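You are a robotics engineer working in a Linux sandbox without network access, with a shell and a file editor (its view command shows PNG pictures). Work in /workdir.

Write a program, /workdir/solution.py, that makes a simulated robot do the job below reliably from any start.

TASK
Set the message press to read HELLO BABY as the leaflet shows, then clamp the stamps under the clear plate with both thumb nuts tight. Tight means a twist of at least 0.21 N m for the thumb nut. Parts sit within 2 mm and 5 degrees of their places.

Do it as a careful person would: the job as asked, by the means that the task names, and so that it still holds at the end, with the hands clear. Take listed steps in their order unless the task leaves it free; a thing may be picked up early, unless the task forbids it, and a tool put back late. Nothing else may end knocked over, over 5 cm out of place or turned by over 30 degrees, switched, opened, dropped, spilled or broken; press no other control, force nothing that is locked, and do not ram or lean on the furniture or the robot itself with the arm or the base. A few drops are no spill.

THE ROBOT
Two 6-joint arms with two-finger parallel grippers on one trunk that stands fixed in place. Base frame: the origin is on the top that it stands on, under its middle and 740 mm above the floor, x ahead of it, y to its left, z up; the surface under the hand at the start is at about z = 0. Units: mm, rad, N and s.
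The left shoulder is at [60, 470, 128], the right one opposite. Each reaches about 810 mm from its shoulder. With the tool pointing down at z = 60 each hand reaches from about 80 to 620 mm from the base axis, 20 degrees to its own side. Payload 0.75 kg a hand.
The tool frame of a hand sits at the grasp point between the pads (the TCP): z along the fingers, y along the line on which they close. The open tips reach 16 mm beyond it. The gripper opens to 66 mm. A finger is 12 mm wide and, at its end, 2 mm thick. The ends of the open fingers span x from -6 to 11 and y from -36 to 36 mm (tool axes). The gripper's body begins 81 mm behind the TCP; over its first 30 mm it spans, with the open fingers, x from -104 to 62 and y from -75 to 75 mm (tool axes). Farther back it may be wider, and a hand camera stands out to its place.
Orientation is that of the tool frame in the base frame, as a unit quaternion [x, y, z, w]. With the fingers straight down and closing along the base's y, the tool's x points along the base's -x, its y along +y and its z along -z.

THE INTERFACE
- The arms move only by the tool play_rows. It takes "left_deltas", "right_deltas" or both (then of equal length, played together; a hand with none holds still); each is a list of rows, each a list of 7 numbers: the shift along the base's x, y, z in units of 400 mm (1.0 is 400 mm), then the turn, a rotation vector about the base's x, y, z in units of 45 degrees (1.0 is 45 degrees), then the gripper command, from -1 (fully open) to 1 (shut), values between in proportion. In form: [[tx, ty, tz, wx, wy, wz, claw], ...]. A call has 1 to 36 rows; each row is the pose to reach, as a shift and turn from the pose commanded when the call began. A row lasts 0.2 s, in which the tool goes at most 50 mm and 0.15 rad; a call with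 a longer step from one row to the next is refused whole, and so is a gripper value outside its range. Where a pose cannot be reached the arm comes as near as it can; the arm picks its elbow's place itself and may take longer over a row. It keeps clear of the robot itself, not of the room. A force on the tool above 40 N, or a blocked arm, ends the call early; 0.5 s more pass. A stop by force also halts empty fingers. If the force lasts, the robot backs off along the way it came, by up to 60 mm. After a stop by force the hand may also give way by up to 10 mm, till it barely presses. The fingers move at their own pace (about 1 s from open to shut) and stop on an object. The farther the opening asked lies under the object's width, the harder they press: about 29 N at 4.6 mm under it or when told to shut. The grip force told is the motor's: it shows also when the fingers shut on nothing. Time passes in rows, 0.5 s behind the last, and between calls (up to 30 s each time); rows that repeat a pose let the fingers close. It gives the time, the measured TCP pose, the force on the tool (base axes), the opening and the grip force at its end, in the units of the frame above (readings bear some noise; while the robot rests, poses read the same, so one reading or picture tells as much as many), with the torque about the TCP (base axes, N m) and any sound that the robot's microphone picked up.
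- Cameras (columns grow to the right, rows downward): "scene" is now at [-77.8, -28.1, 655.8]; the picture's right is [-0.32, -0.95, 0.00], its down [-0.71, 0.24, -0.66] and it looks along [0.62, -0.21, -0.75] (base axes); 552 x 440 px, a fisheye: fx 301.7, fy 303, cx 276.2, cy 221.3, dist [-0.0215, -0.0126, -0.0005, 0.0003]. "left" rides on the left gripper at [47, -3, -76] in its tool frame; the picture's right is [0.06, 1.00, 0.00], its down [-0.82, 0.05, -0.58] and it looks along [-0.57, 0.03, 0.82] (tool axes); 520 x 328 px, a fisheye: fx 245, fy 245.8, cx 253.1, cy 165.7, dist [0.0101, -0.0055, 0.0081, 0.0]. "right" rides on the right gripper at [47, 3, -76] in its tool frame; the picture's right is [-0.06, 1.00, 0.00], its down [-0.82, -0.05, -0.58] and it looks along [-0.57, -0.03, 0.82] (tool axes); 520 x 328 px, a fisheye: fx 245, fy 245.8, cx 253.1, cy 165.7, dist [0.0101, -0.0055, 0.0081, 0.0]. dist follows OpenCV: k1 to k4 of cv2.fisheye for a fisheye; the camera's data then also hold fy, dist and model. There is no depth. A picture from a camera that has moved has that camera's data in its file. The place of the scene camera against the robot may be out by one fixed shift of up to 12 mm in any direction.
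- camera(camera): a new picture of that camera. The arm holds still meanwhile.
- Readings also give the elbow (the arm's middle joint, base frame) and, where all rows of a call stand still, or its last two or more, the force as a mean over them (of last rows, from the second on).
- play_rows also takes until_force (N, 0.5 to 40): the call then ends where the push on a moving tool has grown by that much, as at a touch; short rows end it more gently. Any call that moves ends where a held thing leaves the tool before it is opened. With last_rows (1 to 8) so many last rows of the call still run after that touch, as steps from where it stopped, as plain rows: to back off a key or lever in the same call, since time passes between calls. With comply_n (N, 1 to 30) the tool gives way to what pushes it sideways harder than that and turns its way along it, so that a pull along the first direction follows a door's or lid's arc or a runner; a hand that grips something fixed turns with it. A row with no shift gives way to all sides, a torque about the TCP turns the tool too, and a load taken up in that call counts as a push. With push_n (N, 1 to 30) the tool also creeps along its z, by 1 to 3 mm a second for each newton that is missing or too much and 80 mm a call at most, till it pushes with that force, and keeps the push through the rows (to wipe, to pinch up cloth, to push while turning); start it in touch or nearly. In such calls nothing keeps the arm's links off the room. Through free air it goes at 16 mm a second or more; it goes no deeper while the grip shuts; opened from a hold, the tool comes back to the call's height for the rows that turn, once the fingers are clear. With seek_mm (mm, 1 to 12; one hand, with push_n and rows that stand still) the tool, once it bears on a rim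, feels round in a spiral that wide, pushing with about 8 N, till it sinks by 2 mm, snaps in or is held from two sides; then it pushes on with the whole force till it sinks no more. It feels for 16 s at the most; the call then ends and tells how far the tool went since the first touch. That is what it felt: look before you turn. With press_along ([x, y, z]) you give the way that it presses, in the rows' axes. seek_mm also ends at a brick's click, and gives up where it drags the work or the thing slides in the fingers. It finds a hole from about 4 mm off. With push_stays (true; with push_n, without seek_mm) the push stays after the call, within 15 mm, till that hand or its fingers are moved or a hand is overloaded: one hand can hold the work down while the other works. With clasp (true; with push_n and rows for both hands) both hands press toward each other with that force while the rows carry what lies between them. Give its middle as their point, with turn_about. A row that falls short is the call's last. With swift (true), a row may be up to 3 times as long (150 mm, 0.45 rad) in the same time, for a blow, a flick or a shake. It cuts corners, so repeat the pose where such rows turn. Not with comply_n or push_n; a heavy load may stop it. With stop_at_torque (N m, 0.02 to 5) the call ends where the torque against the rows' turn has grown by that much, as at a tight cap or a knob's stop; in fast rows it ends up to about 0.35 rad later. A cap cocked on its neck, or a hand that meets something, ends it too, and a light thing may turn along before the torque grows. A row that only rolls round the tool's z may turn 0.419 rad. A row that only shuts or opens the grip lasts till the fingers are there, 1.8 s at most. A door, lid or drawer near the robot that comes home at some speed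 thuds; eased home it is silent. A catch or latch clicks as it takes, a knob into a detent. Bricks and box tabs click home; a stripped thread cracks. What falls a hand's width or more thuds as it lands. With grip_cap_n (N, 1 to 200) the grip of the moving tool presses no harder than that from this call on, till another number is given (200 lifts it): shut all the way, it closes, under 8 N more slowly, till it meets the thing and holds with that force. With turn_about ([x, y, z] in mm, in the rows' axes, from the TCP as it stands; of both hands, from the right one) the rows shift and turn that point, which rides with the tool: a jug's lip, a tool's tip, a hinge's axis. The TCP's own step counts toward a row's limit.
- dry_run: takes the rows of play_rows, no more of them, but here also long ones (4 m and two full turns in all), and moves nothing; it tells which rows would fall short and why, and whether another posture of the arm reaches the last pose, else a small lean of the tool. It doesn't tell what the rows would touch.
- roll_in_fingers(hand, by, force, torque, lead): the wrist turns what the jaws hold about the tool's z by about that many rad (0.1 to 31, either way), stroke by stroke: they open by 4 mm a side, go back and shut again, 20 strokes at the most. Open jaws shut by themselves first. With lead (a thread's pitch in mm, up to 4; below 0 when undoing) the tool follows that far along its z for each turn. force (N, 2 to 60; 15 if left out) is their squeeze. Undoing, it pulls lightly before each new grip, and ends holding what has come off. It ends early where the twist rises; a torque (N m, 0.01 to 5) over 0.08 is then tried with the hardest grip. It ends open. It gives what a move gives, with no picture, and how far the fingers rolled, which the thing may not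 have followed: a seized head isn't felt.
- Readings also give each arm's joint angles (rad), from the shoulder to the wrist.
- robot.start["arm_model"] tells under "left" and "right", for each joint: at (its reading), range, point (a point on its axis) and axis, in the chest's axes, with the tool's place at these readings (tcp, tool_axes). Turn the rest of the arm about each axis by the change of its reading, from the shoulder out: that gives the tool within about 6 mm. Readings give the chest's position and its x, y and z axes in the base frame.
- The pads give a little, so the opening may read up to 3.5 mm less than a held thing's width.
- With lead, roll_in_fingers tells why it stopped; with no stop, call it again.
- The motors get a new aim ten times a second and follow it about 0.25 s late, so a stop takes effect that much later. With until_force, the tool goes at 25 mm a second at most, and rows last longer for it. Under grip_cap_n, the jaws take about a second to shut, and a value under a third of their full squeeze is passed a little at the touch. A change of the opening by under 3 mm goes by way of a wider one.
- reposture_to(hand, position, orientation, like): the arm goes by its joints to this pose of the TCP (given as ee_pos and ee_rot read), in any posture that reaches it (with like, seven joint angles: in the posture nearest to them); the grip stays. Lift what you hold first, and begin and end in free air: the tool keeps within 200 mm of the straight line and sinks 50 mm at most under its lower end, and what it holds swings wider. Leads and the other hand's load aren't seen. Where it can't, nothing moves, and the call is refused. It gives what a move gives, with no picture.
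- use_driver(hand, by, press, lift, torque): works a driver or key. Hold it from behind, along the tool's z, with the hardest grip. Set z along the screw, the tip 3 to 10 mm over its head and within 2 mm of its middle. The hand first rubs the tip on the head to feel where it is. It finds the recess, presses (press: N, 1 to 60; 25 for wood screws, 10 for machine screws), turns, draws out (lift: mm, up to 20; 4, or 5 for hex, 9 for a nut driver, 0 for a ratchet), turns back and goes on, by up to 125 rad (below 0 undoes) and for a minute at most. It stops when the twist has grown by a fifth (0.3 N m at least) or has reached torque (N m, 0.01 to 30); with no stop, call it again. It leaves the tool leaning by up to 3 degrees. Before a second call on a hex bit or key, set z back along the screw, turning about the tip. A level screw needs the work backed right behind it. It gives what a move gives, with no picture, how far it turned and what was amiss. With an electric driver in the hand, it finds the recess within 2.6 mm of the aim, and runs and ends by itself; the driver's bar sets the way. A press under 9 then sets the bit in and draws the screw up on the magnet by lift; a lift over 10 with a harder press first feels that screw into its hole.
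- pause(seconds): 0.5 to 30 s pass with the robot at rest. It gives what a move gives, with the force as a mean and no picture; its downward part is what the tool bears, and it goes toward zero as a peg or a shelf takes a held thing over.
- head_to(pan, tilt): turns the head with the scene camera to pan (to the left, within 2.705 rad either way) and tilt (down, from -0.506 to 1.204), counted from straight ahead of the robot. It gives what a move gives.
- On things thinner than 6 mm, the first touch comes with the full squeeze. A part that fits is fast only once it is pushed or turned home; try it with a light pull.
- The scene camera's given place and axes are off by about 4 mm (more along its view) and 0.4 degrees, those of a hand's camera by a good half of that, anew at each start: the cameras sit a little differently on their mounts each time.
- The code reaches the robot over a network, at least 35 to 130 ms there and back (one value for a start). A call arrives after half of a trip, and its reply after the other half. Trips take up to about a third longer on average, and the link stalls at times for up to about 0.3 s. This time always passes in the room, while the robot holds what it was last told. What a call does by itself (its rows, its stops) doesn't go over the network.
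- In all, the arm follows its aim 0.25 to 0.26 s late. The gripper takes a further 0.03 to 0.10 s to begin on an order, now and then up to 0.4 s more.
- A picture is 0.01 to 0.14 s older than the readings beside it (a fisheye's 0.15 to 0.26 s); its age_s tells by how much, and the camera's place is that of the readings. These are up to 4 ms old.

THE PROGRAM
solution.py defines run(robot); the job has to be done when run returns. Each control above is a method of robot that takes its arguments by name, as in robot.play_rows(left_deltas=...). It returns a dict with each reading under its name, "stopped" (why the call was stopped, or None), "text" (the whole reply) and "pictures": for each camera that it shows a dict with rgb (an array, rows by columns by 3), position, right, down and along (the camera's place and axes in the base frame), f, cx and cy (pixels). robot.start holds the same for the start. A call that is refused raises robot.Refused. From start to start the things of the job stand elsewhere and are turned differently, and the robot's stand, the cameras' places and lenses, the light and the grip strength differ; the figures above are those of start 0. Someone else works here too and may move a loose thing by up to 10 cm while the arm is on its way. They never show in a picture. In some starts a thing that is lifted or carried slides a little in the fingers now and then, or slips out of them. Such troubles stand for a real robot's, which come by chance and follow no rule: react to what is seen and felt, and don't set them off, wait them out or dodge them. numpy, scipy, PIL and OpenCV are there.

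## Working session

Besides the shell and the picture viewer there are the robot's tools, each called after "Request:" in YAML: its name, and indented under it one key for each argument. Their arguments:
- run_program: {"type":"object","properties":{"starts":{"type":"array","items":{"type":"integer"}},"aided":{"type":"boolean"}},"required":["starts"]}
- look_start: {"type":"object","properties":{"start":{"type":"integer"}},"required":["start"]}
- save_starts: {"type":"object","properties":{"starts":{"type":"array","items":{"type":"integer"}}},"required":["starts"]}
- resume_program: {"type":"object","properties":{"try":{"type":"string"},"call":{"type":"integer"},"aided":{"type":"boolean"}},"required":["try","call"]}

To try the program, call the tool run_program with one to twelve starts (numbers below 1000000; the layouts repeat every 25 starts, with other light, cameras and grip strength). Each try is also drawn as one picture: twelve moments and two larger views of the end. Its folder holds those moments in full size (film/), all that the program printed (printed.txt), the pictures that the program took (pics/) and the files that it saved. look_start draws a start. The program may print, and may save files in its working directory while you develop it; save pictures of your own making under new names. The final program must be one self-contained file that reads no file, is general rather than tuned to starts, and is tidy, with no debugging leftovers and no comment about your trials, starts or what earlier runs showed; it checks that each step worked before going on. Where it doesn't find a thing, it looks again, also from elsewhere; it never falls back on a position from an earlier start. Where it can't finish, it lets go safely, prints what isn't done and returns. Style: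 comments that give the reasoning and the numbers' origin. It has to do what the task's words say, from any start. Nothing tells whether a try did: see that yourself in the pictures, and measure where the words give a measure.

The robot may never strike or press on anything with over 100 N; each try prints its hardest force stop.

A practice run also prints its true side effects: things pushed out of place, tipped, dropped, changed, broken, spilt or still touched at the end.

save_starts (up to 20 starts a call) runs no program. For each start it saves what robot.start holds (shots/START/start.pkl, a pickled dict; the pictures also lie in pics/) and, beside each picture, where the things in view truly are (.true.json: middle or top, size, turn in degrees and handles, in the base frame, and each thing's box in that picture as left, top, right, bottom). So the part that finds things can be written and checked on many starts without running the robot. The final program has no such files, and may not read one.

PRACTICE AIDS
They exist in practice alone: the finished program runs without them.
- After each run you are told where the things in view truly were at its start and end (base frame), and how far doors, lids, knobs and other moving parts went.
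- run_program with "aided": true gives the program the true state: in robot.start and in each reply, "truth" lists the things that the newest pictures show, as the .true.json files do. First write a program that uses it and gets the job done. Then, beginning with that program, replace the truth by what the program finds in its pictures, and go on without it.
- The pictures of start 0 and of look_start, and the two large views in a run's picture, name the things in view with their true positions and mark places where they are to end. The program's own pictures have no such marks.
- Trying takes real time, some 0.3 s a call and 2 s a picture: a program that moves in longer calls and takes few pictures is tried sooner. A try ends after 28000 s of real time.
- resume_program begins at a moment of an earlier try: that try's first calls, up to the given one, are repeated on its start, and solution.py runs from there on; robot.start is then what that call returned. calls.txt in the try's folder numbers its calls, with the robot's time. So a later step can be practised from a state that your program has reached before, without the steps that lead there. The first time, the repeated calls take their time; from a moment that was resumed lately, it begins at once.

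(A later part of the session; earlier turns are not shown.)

View /workdir/v/ends042.png

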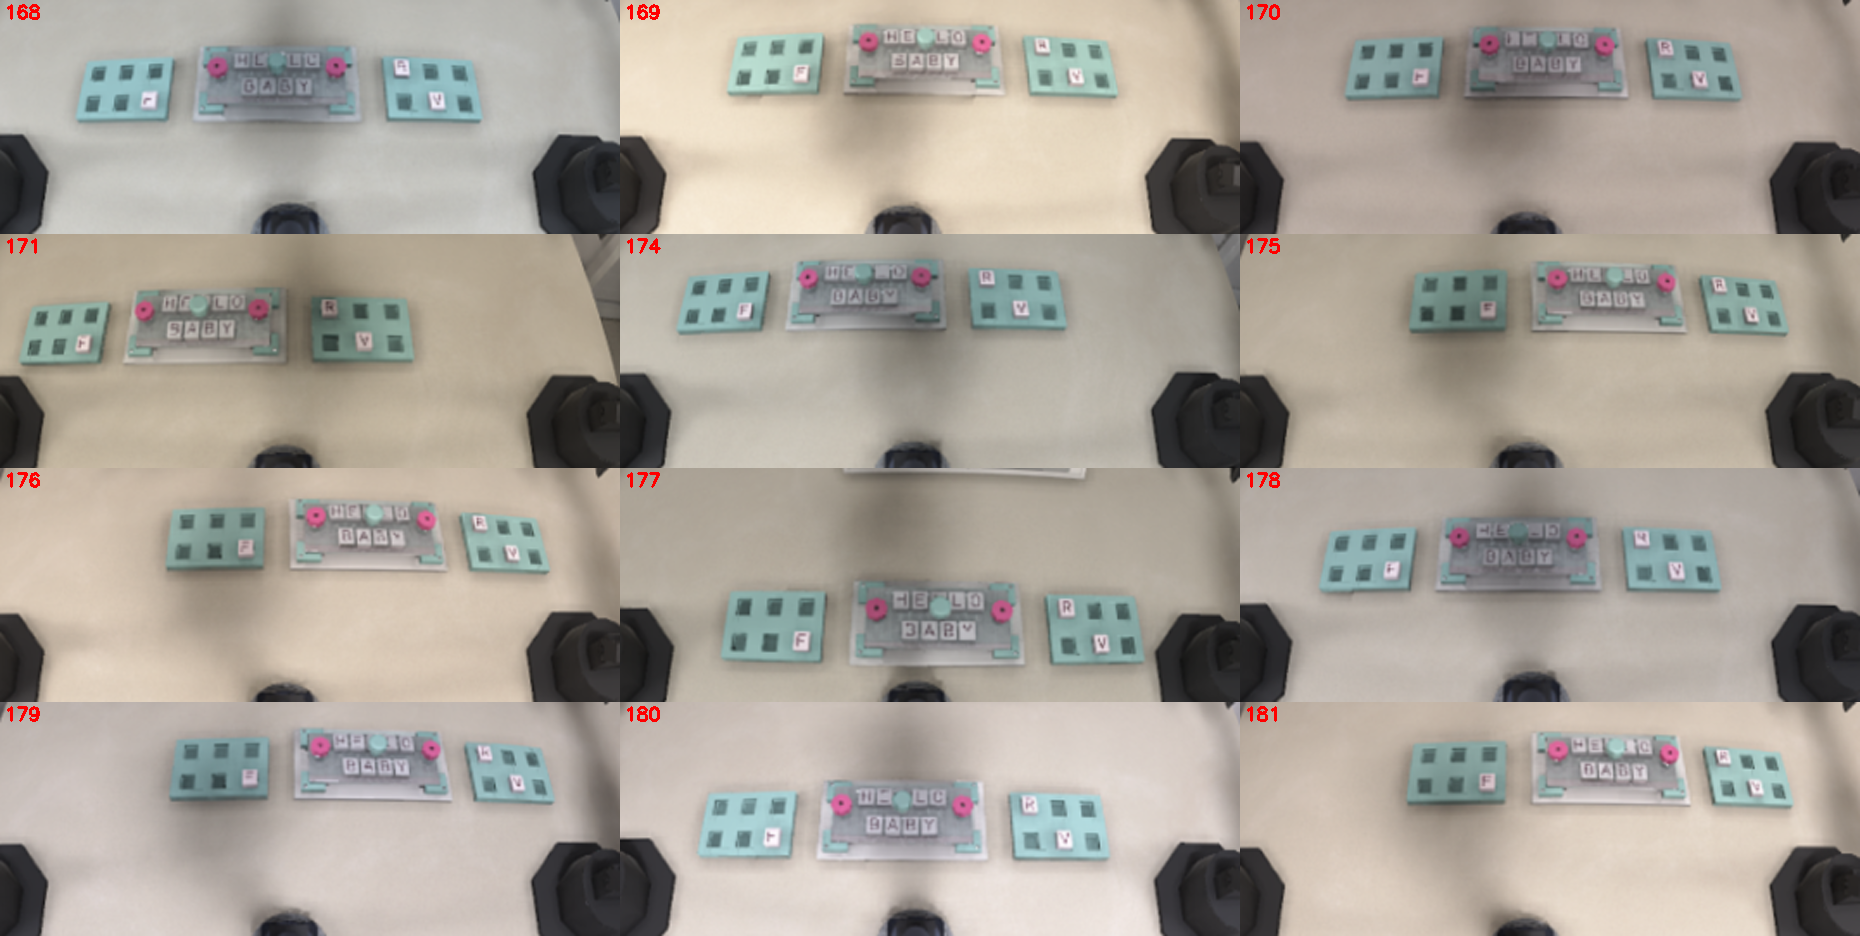

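View /workdir/v/ev175.png

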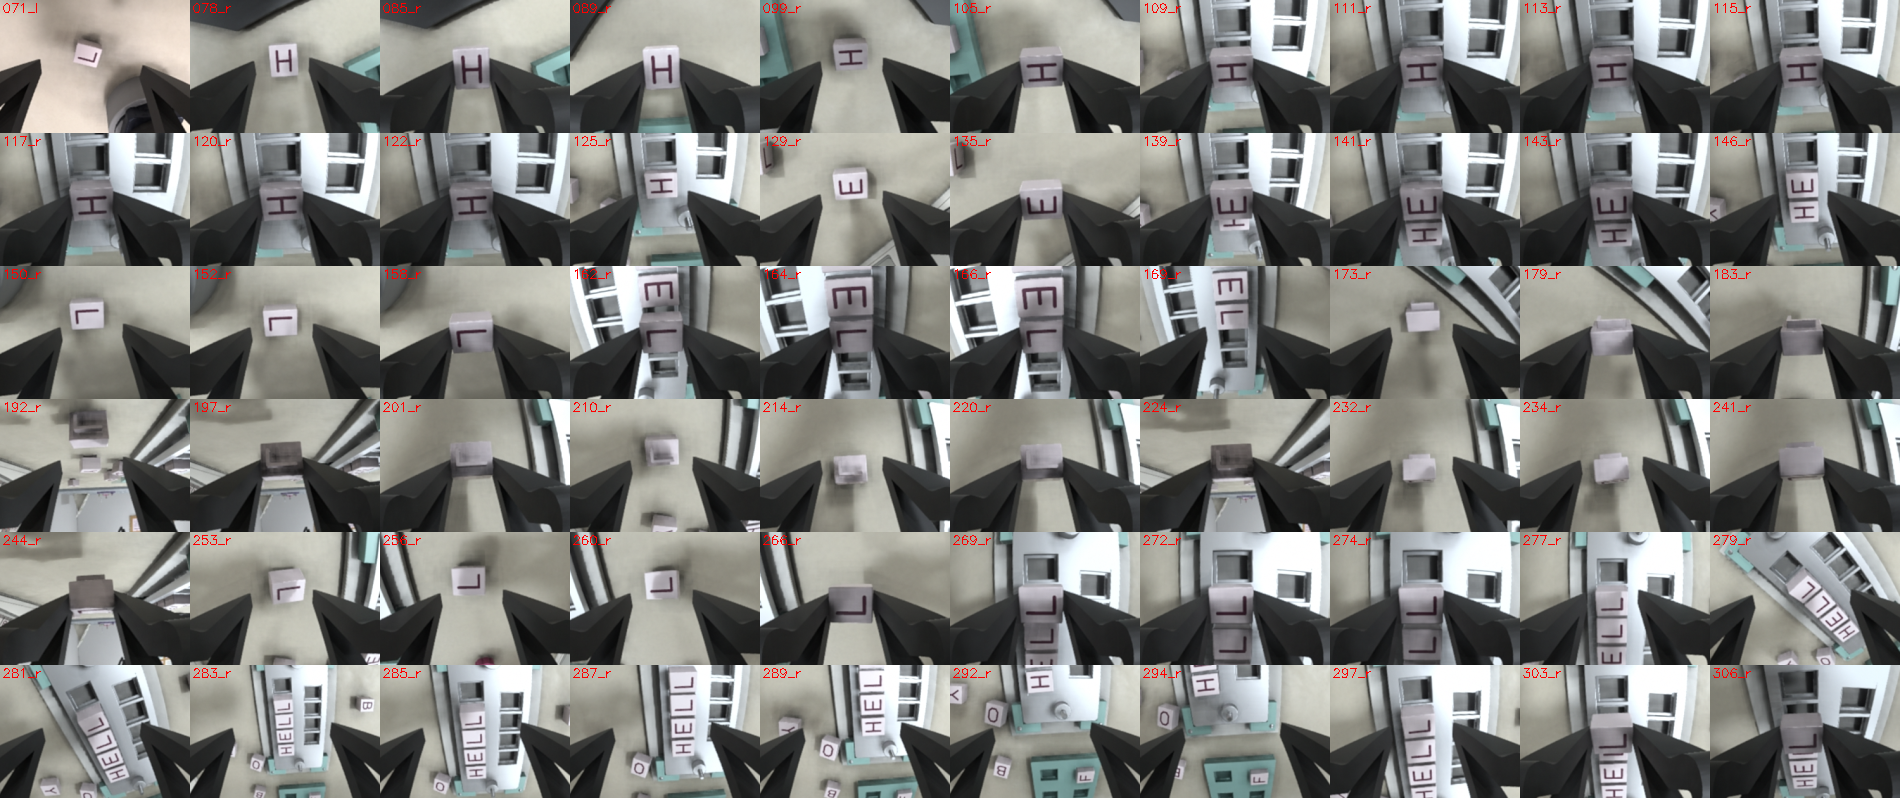

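View /workdir/v/ev176.png

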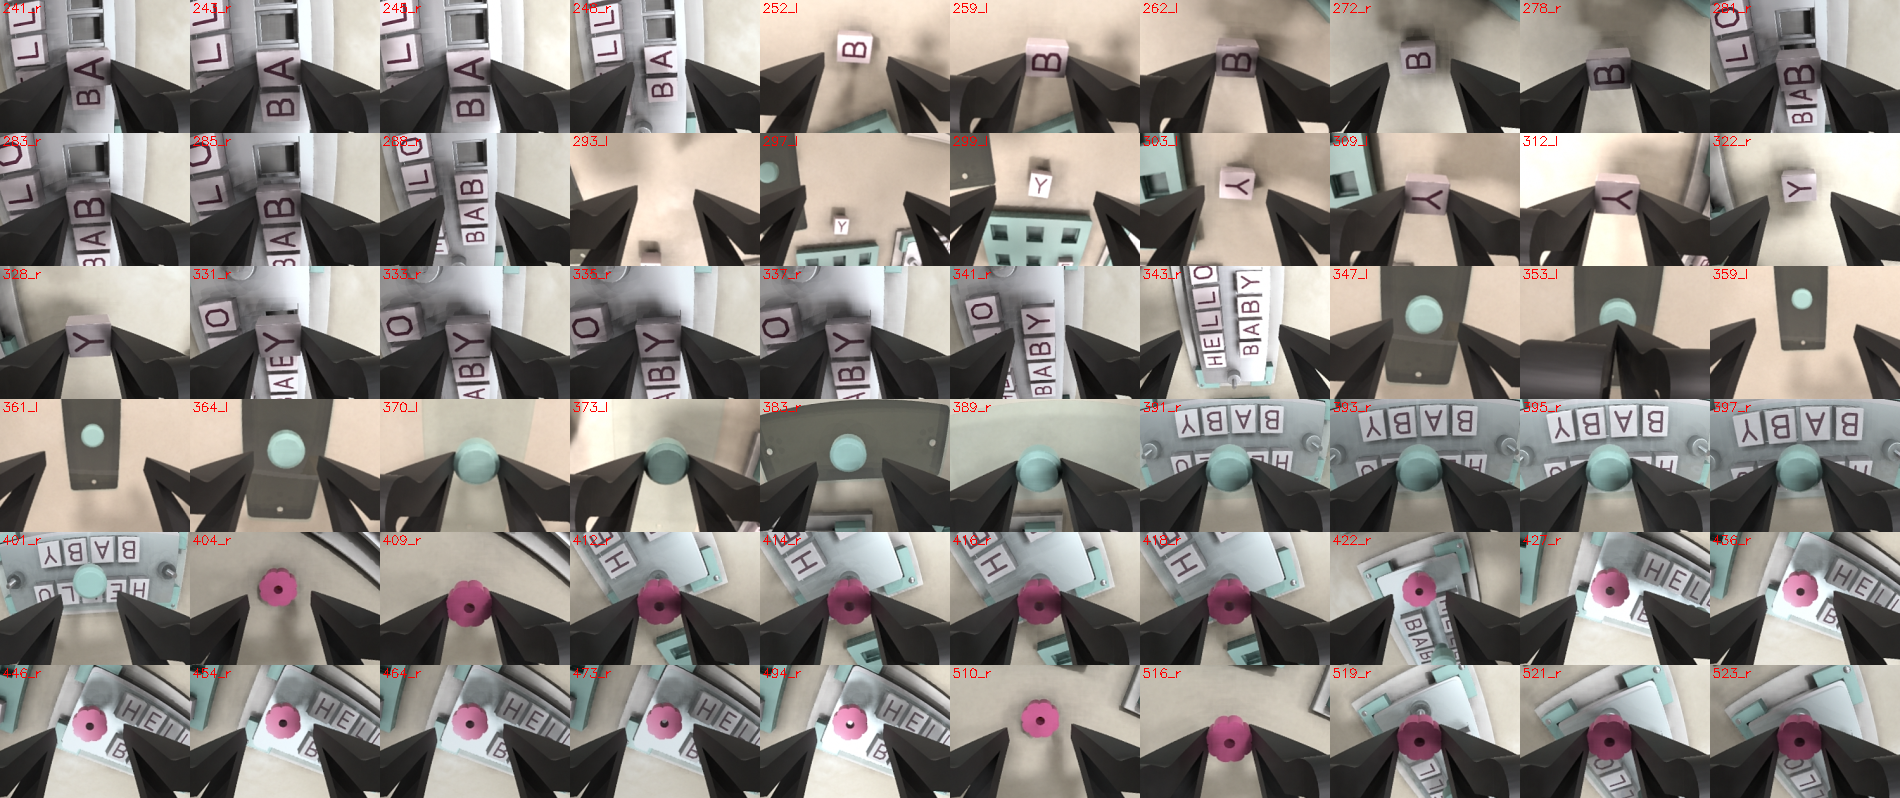

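```bash
cd /workdir && python - <<'E'
import glob,cv2,numpy as np
P=sorted(glob.glob('runs/042_start175/pics/*.png'))
P=[p for p in P if int(p.split('/')[-1][:3])<75]
T=[]
for p in P:
    im=cv2.imread(p)
    if 'scene' in p: continue
    c=cv2.resize(im,(312,197),interpolation=cv2.INTER_AREA)
    cv2.putText(c,p.split('/')[-1][:5],(2,14),0,.5,(0,0,255),1);T.append(c)
T+=[np.zeros_like(T[0])]*(-len(T)%6)
cv2.imwrite('v/ev175b.png',np.vstack([np.hstack(T[i:i+6]) for i in range(0,len(T),6)]))
S=[p for p in P if 'scene' in p];print(S)
cv2.imwrite('v/ev175s.png',np.hstack([cv2.resize(cv2.imread(p)[90:260,200:430],None,fx=3.5,fy=3.5,interpolation=cv2.INTER_CUBIC) for p in S[-2:]]))
E
```

```text
['runs/042_start175/pics/000_scene.png', 'runs/042_start175/pics/005_scene.png']
```

View /workdir/v/ev175b.png

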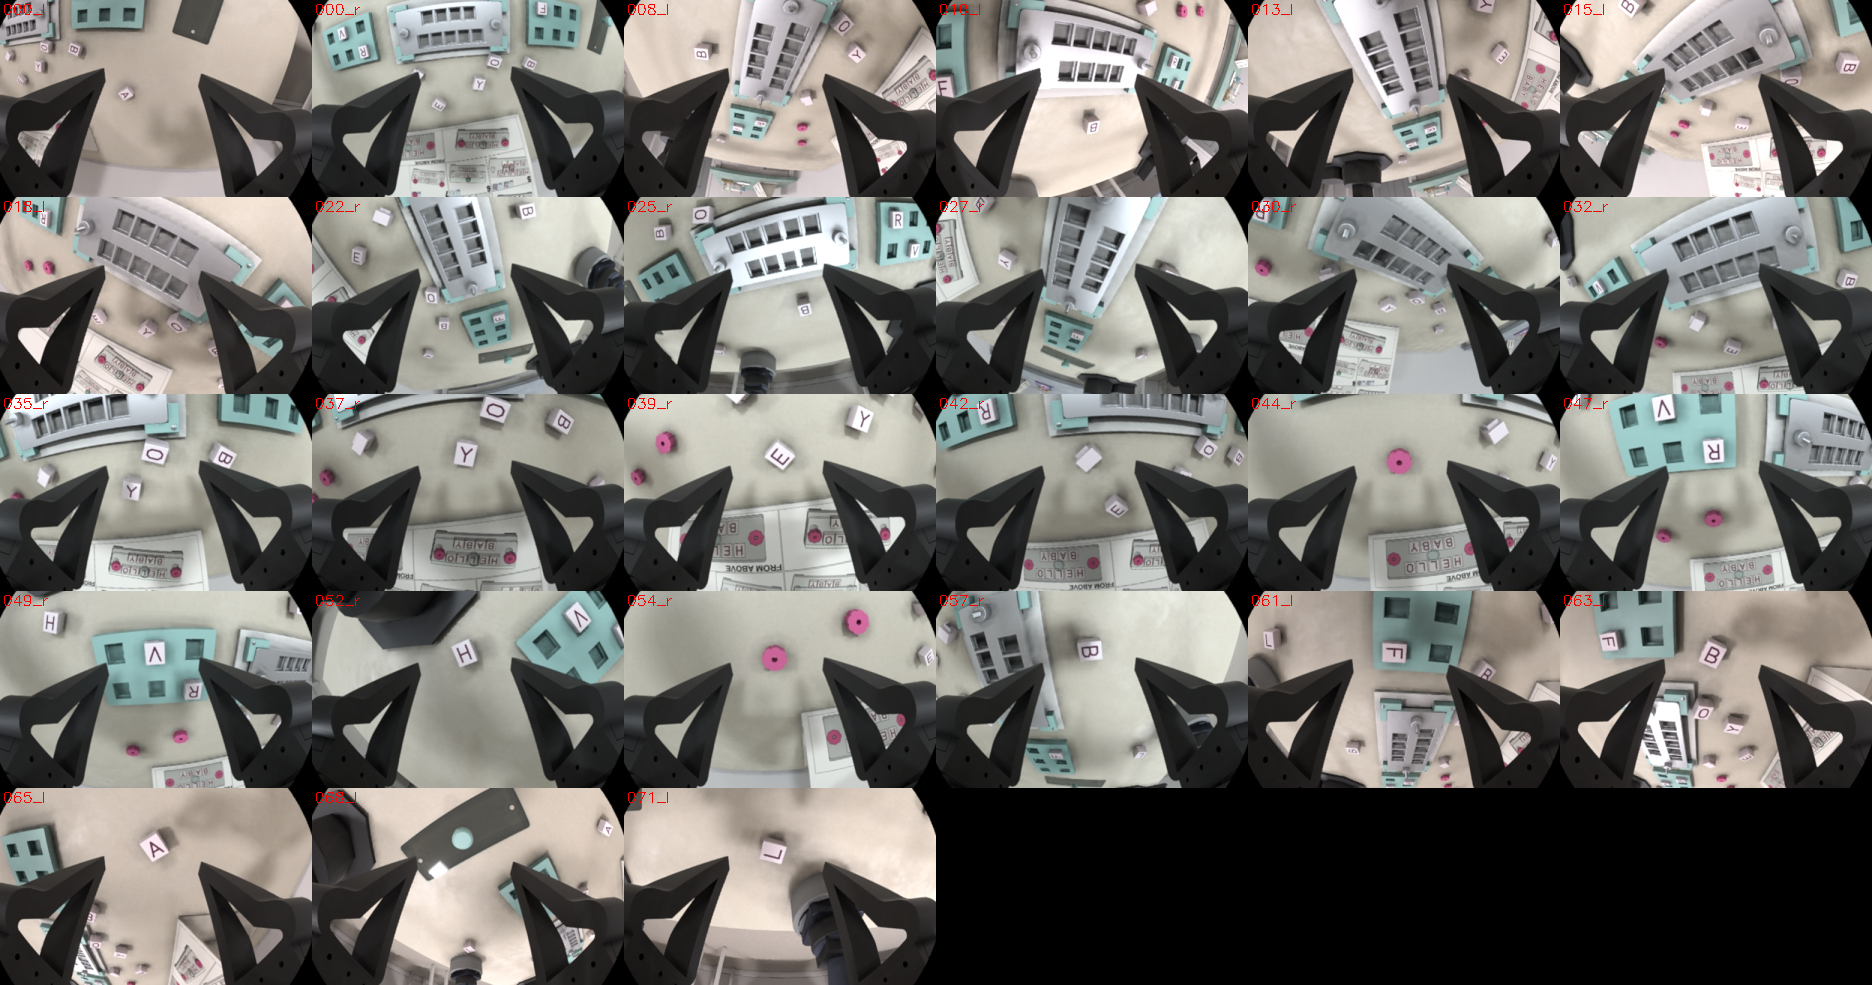

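View /workdir/v/ev175s.png

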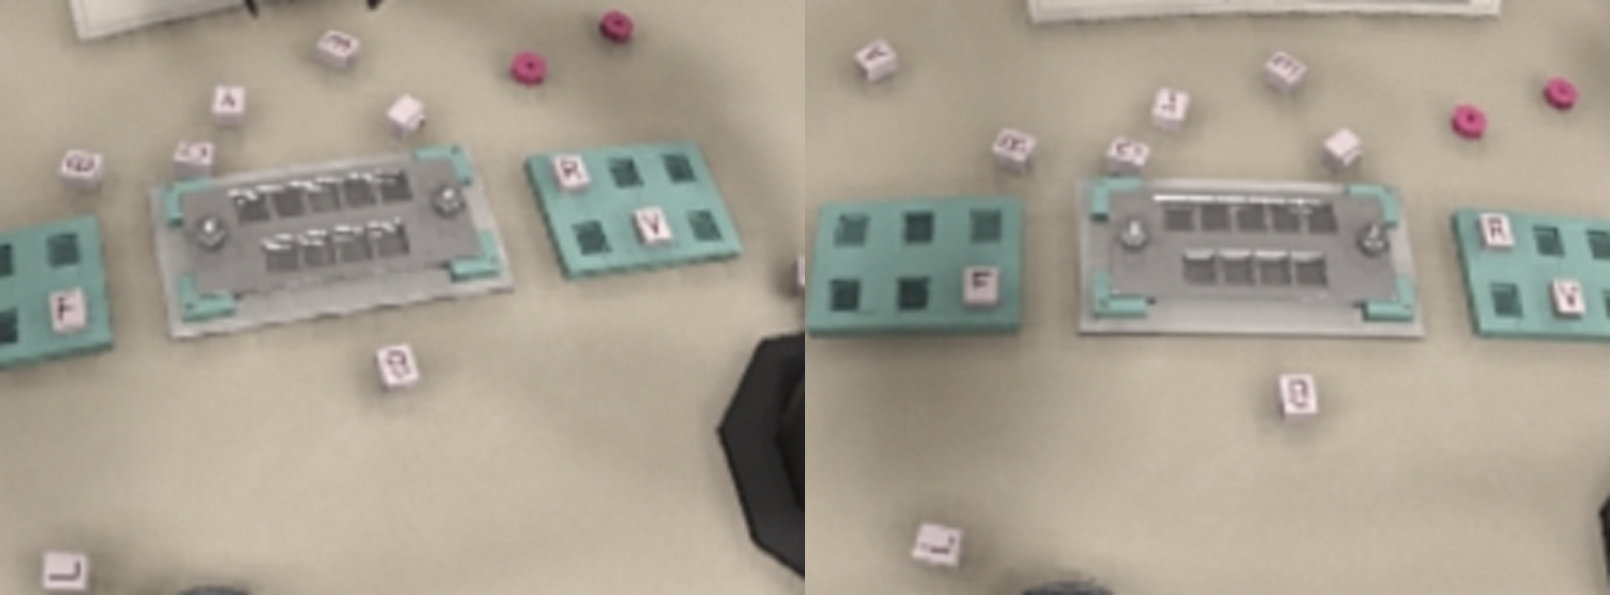

